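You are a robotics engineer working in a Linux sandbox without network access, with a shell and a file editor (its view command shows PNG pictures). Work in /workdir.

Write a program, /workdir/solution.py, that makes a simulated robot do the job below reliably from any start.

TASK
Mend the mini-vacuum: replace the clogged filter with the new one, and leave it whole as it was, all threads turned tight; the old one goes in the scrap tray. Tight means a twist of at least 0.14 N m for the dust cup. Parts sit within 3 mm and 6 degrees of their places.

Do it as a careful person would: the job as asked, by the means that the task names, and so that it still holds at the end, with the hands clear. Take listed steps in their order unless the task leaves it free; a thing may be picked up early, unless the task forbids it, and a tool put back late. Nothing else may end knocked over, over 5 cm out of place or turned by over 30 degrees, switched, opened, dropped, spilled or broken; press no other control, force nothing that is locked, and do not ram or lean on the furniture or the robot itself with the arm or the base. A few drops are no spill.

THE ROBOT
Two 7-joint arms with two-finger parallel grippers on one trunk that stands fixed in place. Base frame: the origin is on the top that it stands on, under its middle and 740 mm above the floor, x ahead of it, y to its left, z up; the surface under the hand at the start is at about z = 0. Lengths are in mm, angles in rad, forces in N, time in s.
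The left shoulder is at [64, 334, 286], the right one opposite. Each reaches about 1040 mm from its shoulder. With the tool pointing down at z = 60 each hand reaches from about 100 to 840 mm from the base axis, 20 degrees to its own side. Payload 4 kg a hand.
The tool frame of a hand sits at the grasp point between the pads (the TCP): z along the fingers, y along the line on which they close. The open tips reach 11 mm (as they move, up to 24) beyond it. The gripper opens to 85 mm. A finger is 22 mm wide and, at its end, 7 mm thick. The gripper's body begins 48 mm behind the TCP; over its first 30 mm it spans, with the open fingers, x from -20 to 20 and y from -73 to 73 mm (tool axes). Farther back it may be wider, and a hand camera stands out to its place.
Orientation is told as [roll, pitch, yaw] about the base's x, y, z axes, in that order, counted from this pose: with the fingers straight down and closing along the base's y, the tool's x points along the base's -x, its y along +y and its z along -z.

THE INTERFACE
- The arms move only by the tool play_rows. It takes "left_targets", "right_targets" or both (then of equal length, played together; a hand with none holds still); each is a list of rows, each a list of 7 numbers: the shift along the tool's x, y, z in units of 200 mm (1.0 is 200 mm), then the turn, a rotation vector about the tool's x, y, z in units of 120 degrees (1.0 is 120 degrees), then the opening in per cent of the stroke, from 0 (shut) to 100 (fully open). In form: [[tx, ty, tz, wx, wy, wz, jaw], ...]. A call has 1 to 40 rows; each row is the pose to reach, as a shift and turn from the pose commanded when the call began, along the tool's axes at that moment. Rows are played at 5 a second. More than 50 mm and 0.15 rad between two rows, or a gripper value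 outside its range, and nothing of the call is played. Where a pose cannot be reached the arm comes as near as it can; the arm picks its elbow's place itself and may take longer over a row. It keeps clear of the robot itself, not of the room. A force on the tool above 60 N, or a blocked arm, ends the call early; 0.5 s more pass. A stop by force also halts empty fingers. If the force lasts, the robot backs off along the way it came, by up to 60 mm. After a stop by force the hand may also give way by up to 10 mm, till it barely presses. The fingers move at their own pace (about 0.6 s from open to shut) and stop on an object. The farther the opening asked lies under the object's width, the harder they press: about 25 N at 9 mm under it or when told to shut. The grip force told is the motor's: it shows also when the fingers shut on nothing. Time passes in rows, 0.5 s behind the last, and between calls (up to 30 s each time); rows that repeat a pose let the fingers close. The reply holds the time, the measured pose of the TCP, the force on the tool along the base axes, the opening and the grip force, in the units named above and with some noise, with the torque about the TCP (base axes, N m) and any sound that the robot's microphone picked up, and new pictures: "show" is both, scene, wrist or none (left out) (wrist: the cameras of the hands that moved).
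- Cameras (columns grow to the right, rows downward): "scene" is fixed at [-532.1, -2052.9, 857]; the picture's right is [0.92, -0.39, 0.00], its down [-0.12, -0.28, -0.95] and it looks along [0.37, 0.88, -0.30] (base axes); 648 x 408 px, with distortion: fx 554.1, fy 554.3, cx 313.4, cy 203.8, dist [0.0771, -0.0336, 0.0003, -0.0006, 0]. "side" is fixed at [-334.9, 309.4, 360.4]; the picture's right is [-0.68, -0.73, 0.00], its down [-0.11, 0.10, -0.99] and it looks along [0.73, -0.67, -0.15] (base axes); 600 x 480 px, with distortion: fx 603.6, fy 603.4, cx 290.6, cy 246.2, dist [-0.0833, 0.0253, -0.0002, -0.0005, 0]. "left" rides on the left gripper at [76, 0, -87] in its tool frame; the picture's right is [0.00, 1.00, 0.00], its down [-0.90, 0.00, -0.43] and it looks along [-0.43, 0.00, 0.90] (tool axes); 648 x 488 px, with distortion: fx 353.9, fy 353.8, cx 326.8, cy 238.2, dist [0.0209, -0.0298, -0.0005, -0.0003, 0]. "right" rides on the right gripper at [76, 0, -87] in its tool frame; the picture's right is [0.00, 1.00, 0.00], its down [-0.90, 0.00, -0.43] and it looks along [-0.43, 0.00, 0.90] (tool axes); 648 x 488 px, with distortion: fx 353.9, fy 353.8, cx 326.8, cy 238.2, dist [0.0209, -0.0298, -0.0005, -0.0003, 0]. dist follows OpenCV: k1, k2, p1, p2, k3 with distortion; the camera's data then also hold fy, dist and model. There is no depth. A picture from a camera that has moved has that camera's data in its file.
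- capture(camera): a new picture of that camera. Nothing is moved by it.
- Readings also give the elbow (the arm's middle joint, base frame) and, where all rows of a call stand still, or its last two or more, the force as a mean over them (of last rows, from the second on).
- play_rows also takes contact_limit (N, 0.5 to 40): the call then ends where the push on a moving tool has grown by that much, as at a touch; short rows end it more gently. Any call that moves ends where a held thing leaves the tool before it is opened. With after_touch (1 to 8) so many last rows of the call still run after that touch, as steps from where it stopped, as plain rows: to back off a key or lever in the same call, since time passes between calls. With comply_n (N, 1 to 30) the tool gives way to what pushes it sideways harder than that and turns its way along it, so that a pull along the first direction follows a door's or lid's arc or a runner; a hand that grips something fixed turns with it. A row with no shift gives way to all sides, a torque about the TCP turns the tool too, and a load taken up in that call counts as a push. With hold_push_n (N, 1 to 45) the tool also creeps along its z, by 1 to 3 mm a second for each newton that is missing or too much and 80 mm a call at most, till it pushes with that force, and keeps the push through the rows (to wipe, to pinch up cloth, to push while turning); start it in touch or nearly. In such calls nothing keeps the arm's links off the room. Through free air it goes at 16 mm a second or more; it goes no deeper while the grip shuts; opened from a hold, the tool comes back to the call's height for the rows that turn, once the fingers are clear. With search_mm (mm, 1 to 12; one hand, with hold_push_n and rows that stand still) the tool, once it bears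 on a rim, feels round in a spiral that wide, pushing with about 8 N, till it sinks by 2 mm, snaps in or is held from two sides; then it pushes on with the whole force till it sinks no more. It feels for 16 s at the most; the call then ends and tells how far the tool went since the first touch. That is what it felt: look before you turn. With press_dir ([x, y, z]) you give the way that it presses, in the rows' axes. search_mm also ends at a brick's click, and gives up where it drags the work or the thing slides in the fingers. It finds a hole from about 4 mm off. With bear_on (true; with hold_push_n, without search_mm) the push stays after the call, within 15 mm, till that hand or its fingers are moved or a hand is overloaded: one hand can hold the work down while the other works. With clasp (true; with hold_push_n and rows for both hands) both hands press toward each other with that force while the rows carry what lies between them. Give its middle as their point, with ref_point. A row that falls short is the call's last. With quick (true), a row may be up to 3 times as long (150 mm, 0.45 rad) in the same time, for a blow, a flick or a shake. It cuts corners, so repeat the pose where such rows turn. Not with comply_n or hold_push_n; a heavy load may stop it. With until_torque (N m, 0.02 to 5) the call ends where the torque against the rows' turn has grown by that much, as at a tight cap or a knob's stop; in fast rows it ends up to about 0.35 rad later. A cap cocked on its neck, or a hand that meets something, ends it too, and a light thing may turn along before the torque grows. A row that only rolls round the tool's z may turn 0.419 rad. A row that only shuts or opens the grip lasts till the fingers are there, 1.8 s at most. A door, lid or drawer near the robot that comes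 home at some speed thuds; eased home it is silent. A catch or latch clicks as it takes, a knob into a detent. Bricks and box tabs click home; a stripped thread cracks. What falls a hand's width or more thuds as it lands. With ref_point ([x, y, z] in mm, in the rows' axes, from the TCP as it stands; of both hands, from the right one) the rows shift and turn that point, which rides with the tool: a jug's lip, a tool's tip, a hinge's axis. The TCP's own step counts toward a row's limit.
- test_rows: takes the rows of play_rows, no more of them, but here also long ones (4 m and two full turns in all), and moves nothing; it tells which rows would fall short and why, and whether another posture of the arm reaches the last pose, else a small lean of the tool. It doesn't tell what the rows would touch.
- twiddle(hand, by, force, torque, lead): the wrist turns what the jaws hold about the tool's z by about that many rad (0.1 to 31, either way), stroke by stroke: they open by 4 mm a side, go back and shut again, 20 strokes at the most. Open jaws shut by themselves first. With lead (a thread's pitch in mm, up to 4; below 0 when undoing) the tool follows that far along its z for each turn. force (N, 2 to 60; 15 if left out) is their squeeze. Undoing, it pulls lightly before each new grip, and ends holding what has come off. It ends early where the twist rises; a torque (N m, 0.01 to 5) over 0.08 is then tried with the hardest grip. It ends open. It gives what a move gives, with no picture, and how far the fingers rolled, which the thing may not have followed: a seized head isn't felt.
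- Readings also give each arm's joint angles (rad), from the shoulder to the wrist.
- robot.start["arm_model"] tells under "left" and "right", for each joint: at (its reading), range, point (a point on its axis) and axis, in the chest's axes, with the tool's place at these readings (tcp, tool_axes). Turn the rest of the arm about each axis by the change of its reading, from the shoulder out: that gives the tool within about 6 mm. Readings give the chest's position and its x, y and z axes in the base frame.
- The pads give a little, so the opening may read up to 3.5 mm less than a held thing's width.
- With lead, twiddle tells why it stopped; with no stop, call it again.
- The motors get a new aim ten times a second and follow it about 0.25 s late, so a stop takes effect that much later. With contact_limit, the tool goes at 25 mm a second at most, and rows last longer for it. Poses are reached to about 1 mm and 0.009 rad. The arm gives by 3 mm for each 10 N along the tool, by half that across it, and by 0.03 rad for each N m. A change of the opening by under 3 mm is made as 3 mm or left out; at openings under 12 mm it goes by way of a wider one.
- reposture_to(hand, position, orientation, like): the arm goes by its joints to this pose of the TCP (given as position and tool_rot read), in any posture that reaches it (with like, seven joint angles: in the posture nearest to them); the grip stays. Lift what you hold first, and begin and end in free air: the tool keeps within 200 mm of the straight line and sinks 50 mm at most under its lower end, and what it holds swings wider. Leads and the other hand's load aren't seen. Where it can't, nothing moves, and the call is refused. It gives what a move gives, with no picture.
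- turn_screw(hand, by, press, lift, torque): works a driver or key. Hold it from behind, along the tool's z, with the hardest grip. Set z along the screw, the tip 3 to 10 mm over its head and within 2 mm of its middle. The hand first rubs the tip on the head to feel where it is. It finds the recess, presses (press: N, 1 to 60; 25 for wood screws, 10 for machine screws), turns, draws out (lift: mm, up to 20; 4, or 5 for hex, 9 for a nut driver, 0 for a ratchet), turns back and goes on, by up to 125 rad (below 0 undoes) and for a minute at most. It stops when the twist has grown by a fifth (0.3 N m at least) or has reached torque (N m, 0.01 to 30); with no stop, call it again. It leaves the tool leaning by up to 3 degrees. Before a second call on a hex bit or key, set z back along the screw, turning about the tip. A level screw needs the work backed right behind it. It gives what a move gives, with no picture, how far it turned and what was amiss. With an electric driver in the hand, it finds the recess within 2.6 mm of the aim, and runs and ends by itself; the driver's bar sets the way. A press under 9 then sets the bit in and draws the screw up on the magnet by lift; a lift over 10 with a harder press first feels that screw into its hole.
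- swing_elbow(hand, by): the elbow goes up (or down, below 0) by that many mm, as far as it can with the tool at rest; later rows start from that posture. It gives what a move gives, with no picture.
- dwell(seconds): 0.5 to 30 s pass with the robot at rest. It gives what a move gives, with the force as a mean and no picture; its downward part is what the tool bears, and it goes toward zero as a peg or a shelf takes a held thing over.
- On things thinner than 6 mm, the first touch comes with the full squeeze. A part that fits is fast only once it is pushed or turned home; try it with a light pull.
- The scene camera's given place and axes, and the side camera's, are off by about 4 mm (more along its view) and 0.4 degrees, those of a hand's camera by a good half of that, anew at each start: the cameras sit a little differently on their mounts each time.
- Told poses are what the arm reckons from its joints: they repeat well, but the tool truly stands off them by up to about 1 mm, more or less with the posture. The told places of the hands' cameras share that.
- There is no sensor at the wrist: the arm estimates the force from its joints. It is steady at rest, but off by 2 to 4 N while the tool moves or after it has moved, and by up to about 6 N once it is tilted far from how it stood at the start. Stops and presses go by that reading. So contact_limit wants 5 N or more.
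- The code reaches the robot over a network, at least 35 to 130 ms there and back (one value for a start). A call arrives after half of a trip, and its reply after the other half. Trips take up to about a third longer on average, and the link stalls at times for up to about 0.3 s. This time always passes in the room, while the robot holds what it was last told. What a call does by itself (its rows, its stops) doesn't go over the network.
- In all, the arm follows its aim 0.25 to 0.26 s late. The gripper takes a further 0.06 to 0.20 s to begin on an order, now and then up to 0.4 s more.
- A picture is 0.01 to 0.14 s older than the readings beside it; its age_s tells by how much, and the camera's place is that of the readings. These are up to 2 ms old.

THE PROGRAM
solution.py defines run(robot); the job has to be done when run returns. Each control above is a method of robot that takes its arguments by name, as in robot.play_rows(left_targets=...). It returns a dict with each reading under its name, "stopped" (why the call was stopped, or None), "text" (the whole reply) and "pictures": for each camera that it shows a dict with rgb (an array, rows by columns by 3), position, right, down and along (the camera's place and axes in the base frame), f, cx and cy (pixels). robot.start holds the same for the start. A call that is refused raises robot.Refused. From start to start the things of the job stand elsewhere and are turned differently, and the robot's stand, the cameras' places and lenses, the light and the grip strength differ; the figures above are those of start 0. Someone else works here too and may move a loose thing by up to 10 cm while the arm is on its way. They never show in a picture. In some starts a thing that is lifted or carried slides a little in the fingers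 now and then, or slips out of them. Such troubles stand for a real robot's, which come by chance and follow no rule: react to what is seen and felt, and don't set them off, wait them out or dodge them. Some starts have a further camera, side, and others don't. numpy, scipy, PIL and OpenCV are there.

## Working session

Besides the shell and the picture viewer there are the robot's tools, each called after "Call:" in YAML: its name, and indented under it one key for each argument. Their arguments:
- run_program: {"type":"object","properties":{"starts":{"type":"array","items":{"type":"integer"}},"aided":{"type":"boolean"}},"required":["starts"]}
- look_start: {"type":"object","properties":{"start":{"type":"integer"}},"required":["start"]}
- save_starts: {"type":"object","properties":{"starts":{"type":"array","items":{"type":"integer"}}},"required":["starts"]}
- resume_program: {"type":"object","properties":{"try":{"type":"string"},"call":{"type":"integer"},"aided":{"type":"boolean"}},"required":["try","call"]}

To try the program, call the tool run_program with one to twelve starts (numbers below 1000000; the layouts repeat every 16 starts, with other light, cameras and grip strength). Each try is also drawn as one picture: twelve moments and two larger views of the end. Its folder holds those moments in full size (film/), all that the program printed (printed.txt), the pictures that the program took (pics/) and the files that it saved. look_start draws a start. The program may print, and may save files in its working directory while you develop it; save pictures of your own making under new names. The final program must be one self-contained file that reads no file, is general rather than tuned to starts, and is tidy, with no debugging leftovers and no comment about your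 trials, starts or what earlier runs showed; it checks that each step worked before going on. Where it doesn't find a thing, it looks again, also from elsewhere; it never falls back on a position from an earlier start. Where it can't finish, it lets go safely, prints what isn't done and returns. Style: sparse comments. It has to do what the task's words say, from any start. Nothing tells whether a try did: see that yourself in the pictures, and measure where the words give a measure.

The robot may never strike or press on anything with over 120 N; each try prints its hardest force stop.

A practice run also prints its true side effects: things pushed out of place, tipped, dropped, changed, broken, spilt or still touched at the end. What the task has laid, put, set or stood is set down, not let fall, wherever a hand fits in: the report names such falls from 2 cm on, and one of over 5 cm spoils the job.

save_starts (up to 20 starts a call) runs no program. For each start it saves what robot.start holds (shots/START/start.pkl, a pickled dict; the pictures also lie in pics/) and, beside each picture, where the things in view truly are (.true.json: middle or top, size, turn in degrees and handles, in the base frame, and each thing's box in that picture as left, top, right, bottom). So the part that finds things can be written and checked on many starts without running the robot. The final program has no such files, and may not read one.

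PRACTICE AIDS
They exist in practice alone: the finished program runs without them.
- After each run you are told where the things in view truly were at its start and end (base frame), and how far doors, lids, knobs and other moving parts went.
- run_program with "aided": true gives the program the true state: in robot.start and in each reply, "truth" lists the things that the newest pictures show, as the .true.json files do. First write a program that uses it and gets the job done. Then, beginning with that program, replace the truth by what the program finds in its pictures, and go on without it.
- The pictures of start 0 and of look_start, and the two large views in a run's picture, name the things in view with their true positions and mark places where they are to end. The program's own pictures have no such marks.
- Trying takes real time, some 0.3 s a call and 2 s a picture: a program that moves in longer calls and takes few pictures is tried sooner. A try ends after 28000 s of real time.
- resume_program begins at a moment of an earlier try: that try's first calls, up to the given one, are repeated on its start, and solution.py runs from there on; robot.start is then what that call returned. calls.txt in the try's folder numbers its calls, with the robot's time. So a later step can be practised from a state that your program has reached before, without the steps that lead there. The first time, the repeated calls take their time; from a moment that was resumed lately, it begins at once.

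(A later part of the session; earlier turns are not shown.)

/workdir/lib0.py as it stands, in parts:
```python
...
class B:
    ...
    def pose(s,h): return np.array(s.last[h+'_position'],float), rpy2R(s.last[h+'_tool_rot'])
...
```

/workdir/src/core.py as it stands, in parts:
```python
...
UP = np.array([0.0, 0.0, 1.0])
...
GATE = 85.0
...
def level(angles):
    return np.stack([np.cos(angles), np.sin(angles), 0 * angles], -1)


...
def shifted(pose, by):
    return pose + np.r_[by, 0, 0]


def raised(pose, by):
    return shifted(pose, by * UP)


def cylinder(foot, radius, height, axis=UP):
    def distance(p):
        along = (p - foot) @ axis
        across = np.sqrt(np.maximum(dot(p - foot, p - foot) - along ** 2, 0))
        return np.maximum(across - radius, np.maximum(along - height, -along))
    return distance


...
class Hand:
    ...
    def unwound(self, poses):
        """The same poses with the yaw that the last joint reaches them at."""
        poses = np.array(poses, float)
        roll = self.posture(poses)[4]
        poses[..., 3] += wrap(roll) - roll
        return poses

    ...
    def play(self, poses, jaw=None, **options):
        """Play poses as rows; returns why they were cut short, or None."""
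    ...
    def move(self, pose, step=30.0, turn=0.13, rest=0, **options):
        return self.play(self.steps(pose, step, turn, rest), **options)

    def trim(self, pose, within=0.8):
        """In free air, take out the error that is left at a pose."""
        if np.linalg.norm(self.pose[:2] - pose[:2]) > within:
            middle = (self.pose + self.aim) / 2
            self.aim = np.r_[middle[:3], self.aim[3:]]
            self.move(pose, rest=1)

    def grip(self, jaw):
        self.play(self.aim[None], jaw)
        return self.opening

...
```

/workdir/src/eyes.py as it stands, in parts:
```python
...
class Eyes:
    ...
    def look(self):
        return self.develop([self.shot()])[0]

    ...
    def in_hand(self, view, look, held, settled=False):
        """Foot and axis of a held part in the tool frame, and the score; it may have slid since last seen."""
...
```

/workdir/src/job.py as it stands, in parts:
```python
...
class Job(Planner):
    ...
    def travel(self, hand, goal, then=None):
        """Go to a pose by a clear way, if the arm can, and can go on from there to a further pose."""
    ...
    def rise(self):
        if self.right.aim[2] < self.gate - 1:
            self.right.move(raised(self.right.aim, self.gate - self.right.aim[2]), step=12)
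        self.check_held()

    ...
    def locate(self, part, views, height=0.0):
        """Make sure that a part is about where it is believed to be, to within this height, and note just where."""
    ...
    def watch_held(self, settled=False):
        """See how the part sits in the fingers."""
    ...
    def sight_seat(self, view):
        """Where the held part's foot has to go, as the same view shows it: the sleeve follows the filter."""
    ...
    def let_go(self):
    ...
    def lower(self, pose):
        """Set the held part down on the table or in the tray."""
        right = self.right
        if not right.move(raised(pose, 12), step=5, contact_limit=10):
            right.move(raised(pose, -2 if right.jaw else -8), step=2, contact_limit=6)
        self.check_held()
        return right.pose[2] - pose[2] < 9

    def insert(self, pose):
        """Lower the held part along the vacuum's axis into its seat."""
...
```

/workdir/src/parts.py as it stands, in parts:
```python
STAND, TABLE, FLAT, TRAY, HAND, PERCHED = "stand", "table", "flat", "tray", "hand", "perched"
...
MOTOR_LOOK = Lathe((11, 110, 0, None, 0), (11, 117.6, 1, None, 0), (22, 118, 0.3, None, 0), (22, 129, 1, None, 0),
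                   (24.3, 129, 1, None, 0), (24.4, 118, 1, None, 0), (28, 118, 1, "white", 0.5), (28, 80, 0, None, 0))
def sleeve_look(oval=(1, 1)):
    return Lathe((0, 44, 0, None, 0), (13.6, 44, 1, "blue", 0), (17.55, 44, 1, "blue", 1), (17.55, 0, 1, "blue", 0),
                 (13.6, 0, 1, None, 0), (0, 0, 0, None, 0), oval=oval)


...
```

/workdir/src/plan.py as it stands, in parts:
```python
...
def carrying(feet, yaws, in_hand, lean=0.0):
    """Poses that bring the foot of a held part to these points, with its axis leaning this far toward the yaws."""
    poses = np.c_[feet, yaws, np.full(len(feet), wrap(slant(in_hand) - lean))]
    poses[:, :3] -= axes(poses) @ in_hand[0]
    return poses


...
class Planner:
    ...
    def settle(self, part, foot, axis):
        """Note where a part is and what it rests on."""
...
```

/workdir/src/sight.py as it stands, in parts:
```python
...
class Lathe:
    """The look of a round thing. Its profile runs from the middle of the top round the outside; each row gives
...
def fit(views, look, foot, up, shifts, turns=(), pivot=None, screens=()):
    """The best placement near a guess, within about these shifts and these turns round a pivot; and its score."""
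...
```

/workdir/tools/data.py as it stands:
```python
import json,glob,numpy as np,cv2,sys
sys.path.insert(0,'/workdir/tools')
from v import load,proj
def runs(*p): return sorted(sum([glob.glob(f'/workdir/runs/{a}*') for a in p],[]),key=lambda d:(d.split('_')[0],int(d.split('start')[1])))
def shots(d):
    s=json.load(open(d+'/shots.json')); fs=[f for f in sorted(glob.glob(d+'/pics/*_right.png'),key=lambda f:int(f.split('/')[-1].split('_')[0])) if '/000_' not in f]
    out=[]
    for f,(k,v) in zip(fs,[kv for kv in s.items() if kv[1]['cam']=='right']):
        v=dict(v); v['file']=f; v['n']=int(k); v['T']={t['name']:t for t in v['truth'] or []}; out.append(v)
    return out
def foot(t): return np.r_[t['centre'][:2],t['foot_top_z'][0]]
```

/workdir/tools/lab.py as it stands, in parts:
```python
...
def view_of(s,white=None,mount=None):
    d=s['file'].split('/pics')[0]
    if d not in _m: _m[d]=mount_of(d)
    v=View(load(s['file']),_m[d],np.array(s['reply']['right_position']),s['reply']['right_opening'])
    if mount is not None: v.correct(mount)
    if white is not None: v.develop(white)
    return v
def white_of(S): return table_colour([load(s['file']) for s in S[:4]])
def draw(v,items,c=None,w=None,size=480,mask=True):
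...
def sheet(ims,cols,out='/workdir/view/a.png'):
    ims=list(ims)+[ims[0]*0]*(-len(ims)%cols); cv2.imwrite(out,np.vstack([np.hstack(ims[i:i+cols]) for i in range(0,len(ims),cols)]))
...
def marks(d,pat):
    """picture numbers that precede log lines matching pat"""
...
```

```bash
cd /workdir && sed -e 's/held foam sleeve//; s/hand at\[[^]]*\]//' runs/031_start13/log.txt | awk '/^   jaw/{print;next} / ff[0-9]/{match($0,/ o[0-9.]+ ff[0-9.]+/); o=substr($0,RSTART,RLENGTH) ($0~/left the tool/?" LEFT":"")} /^    /{print o,$0} /Trouble|Error/{print}' | cut -c1-150 | head -60
```

```text
   jaw 29
 o30.0 ff2.3     0.88 0.89 in[-0.9 -0.4 40.0] slant-0.7  err[-0.3 -0.0 0.6] t0
 o30.0 ff2.6     0.99 0.99 in[-0.9 -0.4 39.9] slant-1.1  ax[0.02 0.00 1.00] err[0.1 0.5 0.2] t0
 o30.0 ff2.2     0.97 0.97 in[-1.0 -0.5 39.9] slant-1.0  ax[0.01 0.02 1.00] err[0.6 -0.2 0.2] t0
 o30.0 ff2.0     1.02 1.03 in[-0.9 -0.4 39.8] slant-1.1  ax[0.03 0.01 1.00] err[0.4 1.0 0.2] t0
 o30.0 ff2.0     0.94 0.94 in[-0.8 -0.4 39.6] slant-1.1  ax[0.01 0.02 1.00] err[0.0 0.4 0.1] t0
 o30.0 ff2.7     0.99 0.99 in[-0.8 -0.4 39.6] slant-1.2  ax[0.02 0.01 1.00] err[0.1 -0.2 0.2] t1
 o30.0 ff2.0     0.96 0.96 in[-0.8 -0.4 39.6] slant-1.0  ax[0.01 0.02 1.00] err[-0.2 -0.4 1.0] t0
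 o33.2 ff1.9     0.15 1.06 in[-0.1 -0.3 53.5] slant-0.7  err[0.1 0.6 1.1] t0
   jaw 25
 o26.8 ff4.4     0.89 0.90 in[-0.4 -0.4 38.6] slant-1.1  ax[0.01 0.01 1.00] err[-0.0 0.1 0.7] t0
 o26.8 ff4.8     0.96 0.96 in[-0.6 -0.3 38.7] slant-1.2  ax[0.02 0.00 1.00] err[0.2 0.7 0.0] t0
 o26.8 ff4.4     0.90 0.91 in[-0.5 -0.4 38.5] slant-1.3  err[0.2 0.4 0.8] t0
 o26.8 ff4.5     0.96 0.96 in[-0.6 -0.3 38.6] slant-1.3  ax[0.02 0.00 1.00] err[0.5 0.2 0.4] t0
 o26.8 ff4.8     0.91 0.91 in[-0.6 -0.4 38.6] slant-1.4  ax[0.00 0.02 1.00] err[0.7 0.2 1.0] t0
 o26.8 ff4.8     0.96 0.96 in[-0.8 -0.4 38.8] slant-1.3  err[-0.0 0.7 0.5] t0
 o26.8 ff4.9     0.93 0.93 in[-0.7 -0.4 38.6] slant-1.3  ax[0.01 0.02 1.00] err[-0.2 -0.0 0.3] t0
 o33.2 ff1.9     0.21 1.08 in[-0.2 -0.3 53.2] slant-0.7  err[0.1 0.8 1.0] t0
   jaw 32.5
 o30.0 ff1.9     0.86 0.87 in[0.3 -0.3 39.7] slant-0.7  ax[0.01 0.01 1.00] err[0.1 -0.0 1.1] t0
 o30.0 ff2.8     0.98 0.98 in[0.3 -0.4 39.6] slant-0.7  ax[0.02 0.01 1.00] err[0.7 0.9 1.1] t1
 o30.0 ff1.9     0.90 0.91 in[0.1 -0.4 39.6] slant-0.9  ax[0.00 0.02 1.00] err[0.2 -0.3 0.9] t0
 o30.0 ff2.3     0.98 0.98 in[0.1 -0.4 39.6] slant-0.9  ax[0.02 0.01 1.00] err[0.4 0.4 0.4] t1
 o30.0 ff2.6     0.94 0.96 in[0.7 -0.3 42.9] slant-1.0  ax[0.01 0.02 1.00] err[0.6 -0.0 1.0] t0
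 o30.0 ff2.3     0.98 0.99 in[0.4 -0.3 45.5] slant-0.8  ax[0.01 0.01 1.00] err[0.7 0.7 0.8] t0
 o30.0 ff2.5     0.97 0.97 in[0.5 -0.3 45.3] slant-0.8  ax[0.00 0.02 1.00] err[0.2 0.9 1.8] t0
   jaw 0
 o19.6 ff38.3     0.92 0.93 in[-0.0 -0.4 40.3] slant-0.9  ax[0.00 0.02 1.00] err[-0.2 -0.5 0.5] t0
 o19.6 ff38.1     0.94 0.94 in[-0.1 -0.4 40.2] slant-0.9  ax[0.02 0.01 1.00] err[1.0 0.6 -0.1] t0
 o19.6 ff38.5     0.92 0.92 in[-0.1 -0.4 40.2] slant-1.1  ax[0.00 0.02 1.00] err[0.0 -0.5 0.9] t0
 o19.6 ff38.8     0.94 0.94 in[-0.1 -0.3 40.1] slant-0.9  ax[0.02 0.00 1.00] err[0.5 -0.0 0.9] t0
 o19.6 ff38.8     0.94 0.94 in[-0.1 -0.4 40.1] slant-1.0  ax[0.00 0.02 1.00] err[-0.5 0.1 -0.1] t0
 o19.6 ff38.8     0.93 0.93 in[-0.1 -0.4 40.0] slant-0.9  ax[0.02 0.01 1.00] err[0.1 0.0 0.3] t0
 o19.6 ff38.5     0.94 0.94 in[-0.1 -0.4 40.0] slant-0.9  ax[0.00 0.02 1.00] err[0.8 0.3 1.0] t0
 o32.4 ff0.0     0.16 0.94 in[4.1 -0.4 50.5] slant2.0  ax[-0.00 -0.03 1.00] err[0.6 3.9 4.1] t0
```

```bash
cd /workdir; cat > src/exp.py <<'E'

def _run(robot):
    job = Job(robot); R=job.right; E=job.eyes
    E.white=np.array([145.,147,141]); E.error=np.array([-1.21,3.647,0.019,-0.002,-0.00143,0]); E.mount=(np.array([76.37,0,-86.2]),E.mount[1])
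    job.stand=np.array([280.0,-249.9]); job.tray=np.array([412.1,-343,1.61])
    job.settle(job.new,np.array([280.5,-249,110]),UP); S=job.sleeve
    job.settle(S,np.array([418,-152,0]),UP)
    def sync():
        R.aim=R.pose.copy(); R.aim_rotation=R.rotation
    def watch():
        job.held_look=sleeve_look((1,min(1,R.opening/35.1))); return job.watch_held()
    for jaw,dx,dy,L in [(30.5,0,0,.3),(29,0,0,.3),(29,0,1.5,-.3),(25,0,0,.3),(0,0,0,.3),(0,0,1,-.3)]:
      try:
        print('   offset',jaw,dx,dy,L); sync()
        R.jaw=53; p=R.unwound(np.r_[S.foot[:2],40,-1.78,0]); job.travel(R,raised(p,GATE)); job.locate(S,[E.look()]); job.gate=125; p[:2]=S.foot[:2]
        R.move(p,step=8,rest=1); R.grip(jaw); job.held=S; S.place=HAND; job.in_hand=((S.foot-R.pose[:3])@R.rotation*[1,0,1],-UP)
        job.rise()
        p=R.unwound(carrying(np.r_[job.stand,203][None],np.array([-2.82]),job.in_hand))[0]
        job.travel(R,shifted(p,30*level(p[3]))); v=watch(); f=job.sight_seat(v)
        u=level(p[3]); w=level(p[3]+np.pi/2); top=np.r_[f[:2],170]; u=u*np.sign(L)
        def at(du,z,lean,off):
            return carrying((top+off+du*u+z*UP)[None],p[3:4],job.in_hand,lean)[0]
        off=dx*u+dy*w
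        q=at(3,10,L,off); R.move(q,rest=1,step=8); R.trim(q)
        stops=[at(3,2,L,off),at(1,0.5,L,off),at(-1,0,L,off),at(-1,-3,L/2,off),at(-0.7,-6,0,off),at(0,-20,0,off)]
        poses=np.vstack([np.linspace(a,b,n+1)[1:] for a,b,n in zip([q]+stops,stops,(3,2,2,3,3,4))])
        stop=R.play(poses,contact_limit=8); watch()
        if S.foot[2]<160:
            R.move(at(0,-50,0,0*off),step=4,contact_limit=8); watch(); R.grip(53); R.move(at(0,-52,0,0*off)); R.grip(0)
            job.in_hand=(np.array([0,0,job.in_hand[0][2]]),-UP)
        R.move(raised(R.aim,250-R.aim[2]),step=6); watch(); sync()
        q=R.unwound(carrying(np.array([[419.,-153,0]]),np.array([-1.78]),job.in_hand))[0]
        job.travel(R,raised(q,GATE)); job.gate=q[2]+GATE; job.lower(q); job.let_go(); job.settle(S,S.foot*[1,1,0],UP)
      except Trouble as e:
        print('   ',e); job.held=None; job.settle(S,np.array([418,-152,0]),UP); R.grip(53); job.gate=250; job.rise()
E
cd src && cat core.py sight.py parts.py eyes.py plan.py job.py dev.py exp.py > ../solution.py
```

```text
(no output)
```

Call:
resume_program:
  try: "026_start13"
  call: 127
  aided: true

```text
start 13: the program ran to its end; ended at 440 s after 124 calls; force stops 0; side effects: none; picture: runs/032_start13/film.png
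truly, at the start (base frame, mm): vacuum motor unit middle [280.0, -250.0, 69.0], turned -90.0 degrees; new filter middle [340.0, -195.0, 30.0], turned -22.0 degrees; dust cup middle [280.0, -250.0, 168.0], turned -90.0 degrees; crevice nozzle middle [280.0, -250.0, 227.0], turned -90.0 degrees; scrap top [411.0, -343.0, 4.0], turned -88.0 degrees; green spray head middle [435.0, -41.0, 56.0], turned -90.0 degrees; blue spray head middle [360.0, -41.0, 56.0], turned -90.0 degrees; yellow spray head middle [285.0, -41.0, 56.0], turned -90.0 degrees; peg board middle [360.0, -45.0, 26.0], turned -90.0 degrees; vacuum leaflet middle [597.0, -267.0, 133.0], turned -89.0 degrees; mophead leaflet middle [389.0, -710.0, 133.0], turned -90.0 degrees; light switch rocker middle [735.0, -700.0, 453.0], turned to 7.0 degrees (shut -7.0, open 7.0); sprayer leaflet middle [619.0, 200.0, 133.0], turned -90.0 degrees; dosing cup middle [205.0, -55.0, 28.0], turned -90.0 degrees; scrap tray middle [411.0, -343.0, 15.0], turned -88.0 degrees
truly, at the end (base frame, mm): vacuum motor unit middle [280.0, -249.0, 69.0], turned -87.0 degrees; new filter middle [281.0, -250.0, 140.0], turned -88.0 degrees; foam sleeve middle [420.0, -152.0, 22.0], turned -27.0 degrees; mesh shroud middle [110.0, -155.0, 30.0], turned -23.0 degrees; dust cup middle [307.0, -419.0, 50.0], turned 73.0 degrees; crevice nozzle middle [307.0, -419.0, 109.0], turned 73.0 degrees; clogged filter middle [414.0, -344.0, 34.0], turned -82.0 degrees; scrap top [411.0, -343.0, 4.0], turned -88.0 degrees; green spray head middle [435.0, -41.0, 56.0], turned -90.0 degrees; blue spray head middle [360.0, -41.0, 56.0], turned -90.0 degrees; peg board middle [360.0, -45.0, 26.0], turned -90.0 degrees; yellow spray head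 middle [285.0, -41.0, 56.0], turned -90.0 degrees; vacuum leaflet middle [597.0, -267.0, 133.0], turned -89.0 degrees; scrap tray middle [411.0, -343.0, 15.0], turned -88.0 degrees; dosing cup middle [205.0, -55.0, 28.0], turned -90.0 degrees; green screw collar middle [205.0, 20.0, 18.0], turned -90.0 degrees
truly, parts that move: light switch rocker turns from -7 (shut) to 7 (open) degrees: 7 at the start, 7 to 7 on the way, 7 at the end
calls 124 sim 440 real 240 cpu 6
```

```bash
cd /workdir && cut -c1-230 runs/032_start13/log.txt | sed -e 's/<_run//; s/_run//; s/ q7 [-0-9.]*//' | awk '/^   offset/{print;next} /^   seat/{w=9;next} w>0{print; w--; if($0~/^   held/)w=0} /Trouble|^    the/{print}' | cut -c1-170 | head -100
```

```text
   offset 30.5 0 0 0.3
10 t253 R   p[267.0 -252.1 217.9] r[-0.00 0.30 -2.82] F[-0.4 0.0 0.8] o30.8 ff2.2
11 t254 R  trim p[267.3 -253.3 217.1] r[-0.00 0.30 -2.82] F[-0.5 0.0 0.0] o30.8 ff1.9
12 t258 R   p[282.3 -247.7 203.2] r[-0.00 0.01 -2.82] F[0.1 -0.6 0.9] o30.8 ff1.6 stopped in row 15 (right hand): TOUCH
13 PIC#2 watch_held<watch foam sleeve [280, -248, 191] y-87 t2
   held foam sleeve 0.50 0.91 in[-2.0 -0.4 33.5] slant0.2 hand at[280.5 -247.7 169.7] err[0.3 0.1 0.7] t2
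   offset 29 0 0 0.3
31 t287 R   p[267.2 -254.3 218.7] r[0.00 0.31 -2.82] F[0.2 0.2 0.2] o29.2 ff2.7
32 t290 R   p[280.9 -249.7 205.7] r[-0.00 0.05 -2.81] F[0.1 -0.4 1.7] o29.6 ff2.1 stopped in row 13 (right hand): the held thing left the tool
33 t292 R   p[282.5 -248.9 200.5] r[-0.00 0.01 -2.82] F[-0.1 -1.1 0.9] o34.0 ff18.7 stopped in row 4 (right hand): TOUCH
34 PIC#6 watch_held<watch foam sleeve [281, -249, 190] y-87 t0
   held foam sleeve 0.40 0.89 in[-1.3 -0.5 31.5] slant-1.6 hand at[281.5 -248.6 169.0] ax[0.01 0.00 1.00] err[0.8 0.5 1.0] t0
   offset 29 0 1.5 -0.3
52 t322 R   p[294.0 -245.2 217.6] r[0.01 -0.29 -2.82] F[-0.4 -0.5 0.9] o29.2 ff3.0
53 t323 R  trim p[295.0 -245.8 217.7] r[0.01 -0.29 -2.82] F[-0.7 -0.5 0.5] o29.2 ff2.3
54 t324 R   p[292.3 -246.8 207.8] r[0.00 -0.29 -2.82] F[1.3 0.2 3.3] o29.2 ff3.0 stopped in row 6 (right hand): the held thing left the tool
55 t327 R   p[280.7 -250.6 198.5] r[-0.00 0.01 -2.82] F[0.3 -0.6 1.4] o33.6 ff17.8 stopped in row 11 (right hand): TOUCH
56 PIC#10 watch_held<watch foam sleeve [281, -250, 191] y-87 t1
   held foam sleeve 0.50 0.87 in[0.7 -0.4 28.6] slant-2.6 hand at[281.4 -249.9 169.9] ax[0.04 0.01 1.00] err[1.3 0.4 0.9] t1
   offset 25 0 0 0.3
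74 t357 R   p[267.0 -254.9 217.4] r[0.00 0.32 -2.82] F[-0.9 -0.1 0.7] o26.0 ff5.6
75 t361 R   p[282.4 -249.0 203.6] r[0.00 0.02 -2.82] F[0.2 -1.8 0.0] o26.4 ff5.5 stopped in row 16 (right hand): TOUCH
76 PIC#14 watch_held<watch foam sleeve [281, -249, 194] y-86 t2
   held foam sleeve 0.32 0.85 in[-1.6 -0.9 30.7] slant-2.9 hand at[281.3 -248.5 172.9] ax[0.03 0.01 1.00] err[0.9 0.7 0.9] t2
   offset 0 0 0 0.3
94 t390 R   p[268.1 -253.5 218.3] r[0.00 0.30 -2.82] F[0.3 -0.5 1.1] o19.2 ff43.0
95 t392 R   p[270.6 -253.4 210.5] r[0.00 0.30 -2.82] F[-2.2 -1.0 4.3] o19.2 ff42.5 stopped in row 6 (right hand): TOUCH
96 PIC#18 watch_held<watch new filter [283, -249, 140] y-87 t1; foam sleeve [274, -252, 193] y-86 t17
   held foam sleeve 0.90 0.90 in[-0.3 -0.4 39.1] slant-0.8 hand at[281.2 -249.5 173.0] ax[-0.27 -0.09 0.96] err[1.3 0.5 1.1] t17
   offset 0 0 1 -0.3
114 t422 R   p[295.2 -246.6 217.4] r[0.00 -0.29 -2.82] F[0.2 -1.8 1.0] o19.2 ff43.1
115 t425 R   p[293.6 -247.1 209.7] r[-0.00 -0.24 -2.82] F[0.2 -0.1 3.7] o19.2 ff43.1 stopped in row 9 (right hand): TOUCH
116 PIC#22 watch_held<watch foam sleeve [290, -248, 193] y-86 t14
   held foam sleeve 0.91 0.92 in[0.7 -0.2 38.8] slant-0.9 hand at[285.3 -249.6 171.9] ax[0.24 0.08 0.97] err[0.7 0.2 0.2] t14
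```

```bash
cd /workdir; cat > /tmp/t1.py <<'E'
import sys; sys.path.insert(0,'/workdir/tools')
from lab import *
A=MOTOR_LOOK
B=Lathe((11, 110, 0, None, 0), (11, 117.6, 1, "dark", 0), (22, 118, 0.3, "dark", 0), (22, 129, 1, None, 0),
                   (24.3, 129, 1, "dark", 0), (24.4, 118, 1, None, 0), (28, 118, 1, "white", 0.5), (28, 80, 0, None, 0))
ims=[]
for d in runs('026'):
    S=shots(d); w=white_of(S); err=np.array(S[-1]['error']); M=marks(d,'^   seat')
    for n,l in M[:7]:
        s=S[n]; v=view_of(s,w,err); t=s['T']['vacuum motor unit']['centre']; f0=np.r_[t[:2],0.]
        held=[k for k in('new filter','foam sleeve','mesh shroud','dust cup') if k in s['T'] and s['T'][k]['centre'][2]>190]
        scr=[cylinder(foot(s['T'][k]),r,h) for k,r,h in(('new filter',13,60),('foam sleeve',17.5,44),('mesh shroud',21.5,60),('dust cup',28,86)) if k in s['T']]
        o=[fit([v],L,f0,UP,np.diag([4,4,3]),screens=scr) for L in(A,B)]
        print(d[-8:],n,held,s['reply']['right_tool_rot'],[(np.round(x[0]-f0,1),round(x[2],2)) for x in o])
        if len(ims)<12 and (n,d)not in ims: ims.append(draw(v,[(B,o[1][0],UP)],np.r_[t[:2],130],75,300))
sheet(ims,4)
E
python3 /tmp/t1.py 2>&1 | cut -c1-220 | head -30
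```

```text
6_start0 26 ['new filter'] [0.0, -0.688, -2.408] [(array([1.1, 0.3, 1. ]), np.float64(0.21)), (array([1.3, 0.5, 1.4]), np.float64(0.59))]
6_start0 30 ['foam sleeve'] [0.003, 0.023, 2.302] [(array([ 0.9, -1.4,  0.7]), np.float64(0.18)), (array([ 0.9, -1.4,  1.4]), np.float64(0.69))]
Traceback (most recent call last):
  File "/tmp/t1.py", line 15, in <module>
    if len(ims)<12 and (n,d)not in ims: ims.append(draw(v,[(B,o[1][0],UP)],np.r_[t[:2],130],75,300))
                       ^^^^^^^^^^^^^^^
ValueError: operands could not be broadcast together with shapes (300,300,3) (2,) 
```

View /workdir/view/a.png

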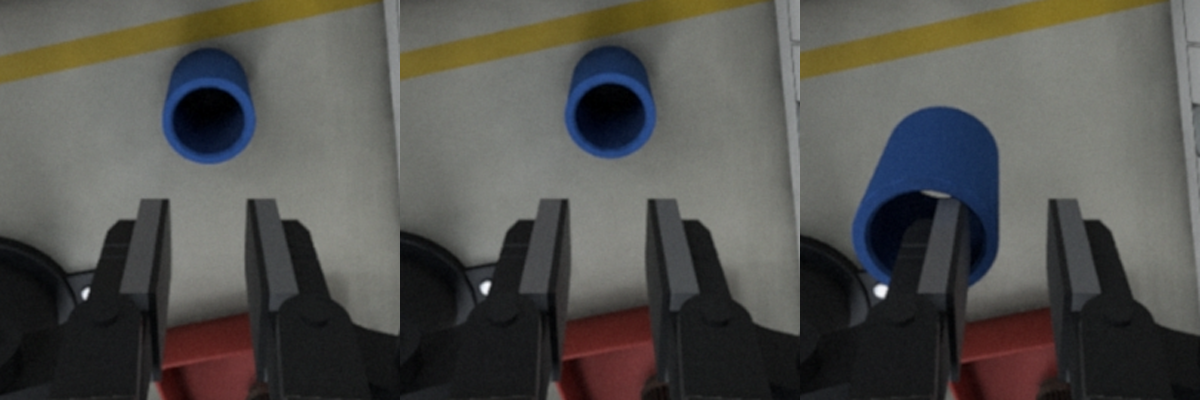

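```bash
cd /workdir && sed -i 's/ and (n,d)not in ims//; s/round(x\[2\],2))/round(float(x[2]),2))/; s/M\[:7\]/M[:6]/' /tmp/t1.py && python3 /tmp/t1.py 2>&1 | sed 's/array//g' | cut -c1-220 | head -30
```

```text
6_start0 26 ['new filter'] [0.0, -0.688, -2.408] [(([1.1, 0.3, 1. ]), 0.21), (([1.3, 0.5, 1.4]), 0.59)]
6_start0 30 ['foam sleeve'] [0.003, 0.023, 2.302] [(([ 0.9, -1.4,  0.7]), 0.18), (([ 0.9, -1.4,  1.4]), 0.69)]
6_start0 40 ['mesh shroud'] [0.001, -0.345, -2.511] [(([0.2, 0.9, 1.6]), 0.67), (([0.2, 0.9, 1.6]), 0.6)]
6_start0 45 ['mesh shroud'] [0.003, -0.354, -2.515] [(([ 0. , -0.4, -0.4]), 0.59), (([-0.1, -0.4, -0.6]), 0.58)]
6_start0 54 ['mesh shroud'] [0.002, -0.347, -2.517] [(([ 0.2,  0.4, -0.6]), 0.39), (([ 0.1,  0.5, -0.7]), 0.26)]
6_start0 59 ['mesh shroud'] [-0.002, -0.352, -2.515] [(([-0.2, -0.5, -0.1]), 0.4), (([-0.2, -0.4, -0. ]), 0.28)]
6_start7 31 ['new filter'] [-0.007, -0.695, -3.033] [(([-0.6,  0.5, -1.3]), 0.63), (([ 0.3,  0.5, -0.4]), 0.66)]
6_start7 36 ['new filter'] [-0.007, -0.702, -3.033] [(([-4.7, -0.2,  3. ]), 0.28), (([ 0. ,  0.3, -0.1]), 0.66)]
6_start7 41 ['new filter'] [0.011, -0.534, -3.049] [(([-0. ,  0.3, -0.1]), 0.64), (([0.2, 0.3, 0.1]), 0.64)]
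6_start7 45 ['foam sleeve'] [0.0, 0.014, -2.616] [(([0.5, 0.3, 0.8]), 0.18), (([1. , 0.3, 1.5]), 0.66)]
6_start7 50 ['mesh shroud'] [0.002, -0.007, -3.039] [(([ 0.5, -0.3,  0.9]), 0.24), (([ 0.9, -0.2,  1.1]), 0.44)]
6_start7 54 ['dust cup'] [-0.003, 0.005, -3.039] [(([-0.5,  0.2,  0.5]), 0.21), (([-0.5,  0.1,  1.1]), 0.35)]
_start13 26 ['new filter'] [0.002, -0.003, -2.826] [(([ 0.5, -0.2,  0.2]), 0.21), (([ 0.6, -0.2,  0.7]), 0.57)]
_start13 34 ['foam sleeve'] [0.0, 0.016, -2.826] [(([ 0.3, -0.3,  0.4]), 0.19), (([ 0.3, -0.3,  0.5]), 0.78)]
_start13 40 ['foam sleeve'] [-0.004, 0.016, -2.826] [(([ 0.5, -0.4,  0.4]), 0.18), (([ 0.5, -0.5,  0.5]), 0.7)]
_start13 55 ['new filter'] [0.003, 0.001, -2.826] [(([ 0.3, -0.2,  0.4]), 0.21), (([ 0.5, -0.2,  1.2]), 0.52)]
_start13 59 ['foam sleeve'] [0.002, 0.012, -2.827] [(([ 0.1, -0.4,  0.2]), 0.18), (([ 0.2, -0.2,  1.7]), 0.75)]
_start13 64 ['mesh shroud'] [0.0, -0.349, -2.824] [(([ 0.1, -0.2, -0.2]), 0.68), (([ 0.3, -0.2, -0.1]), 0.66)]
```

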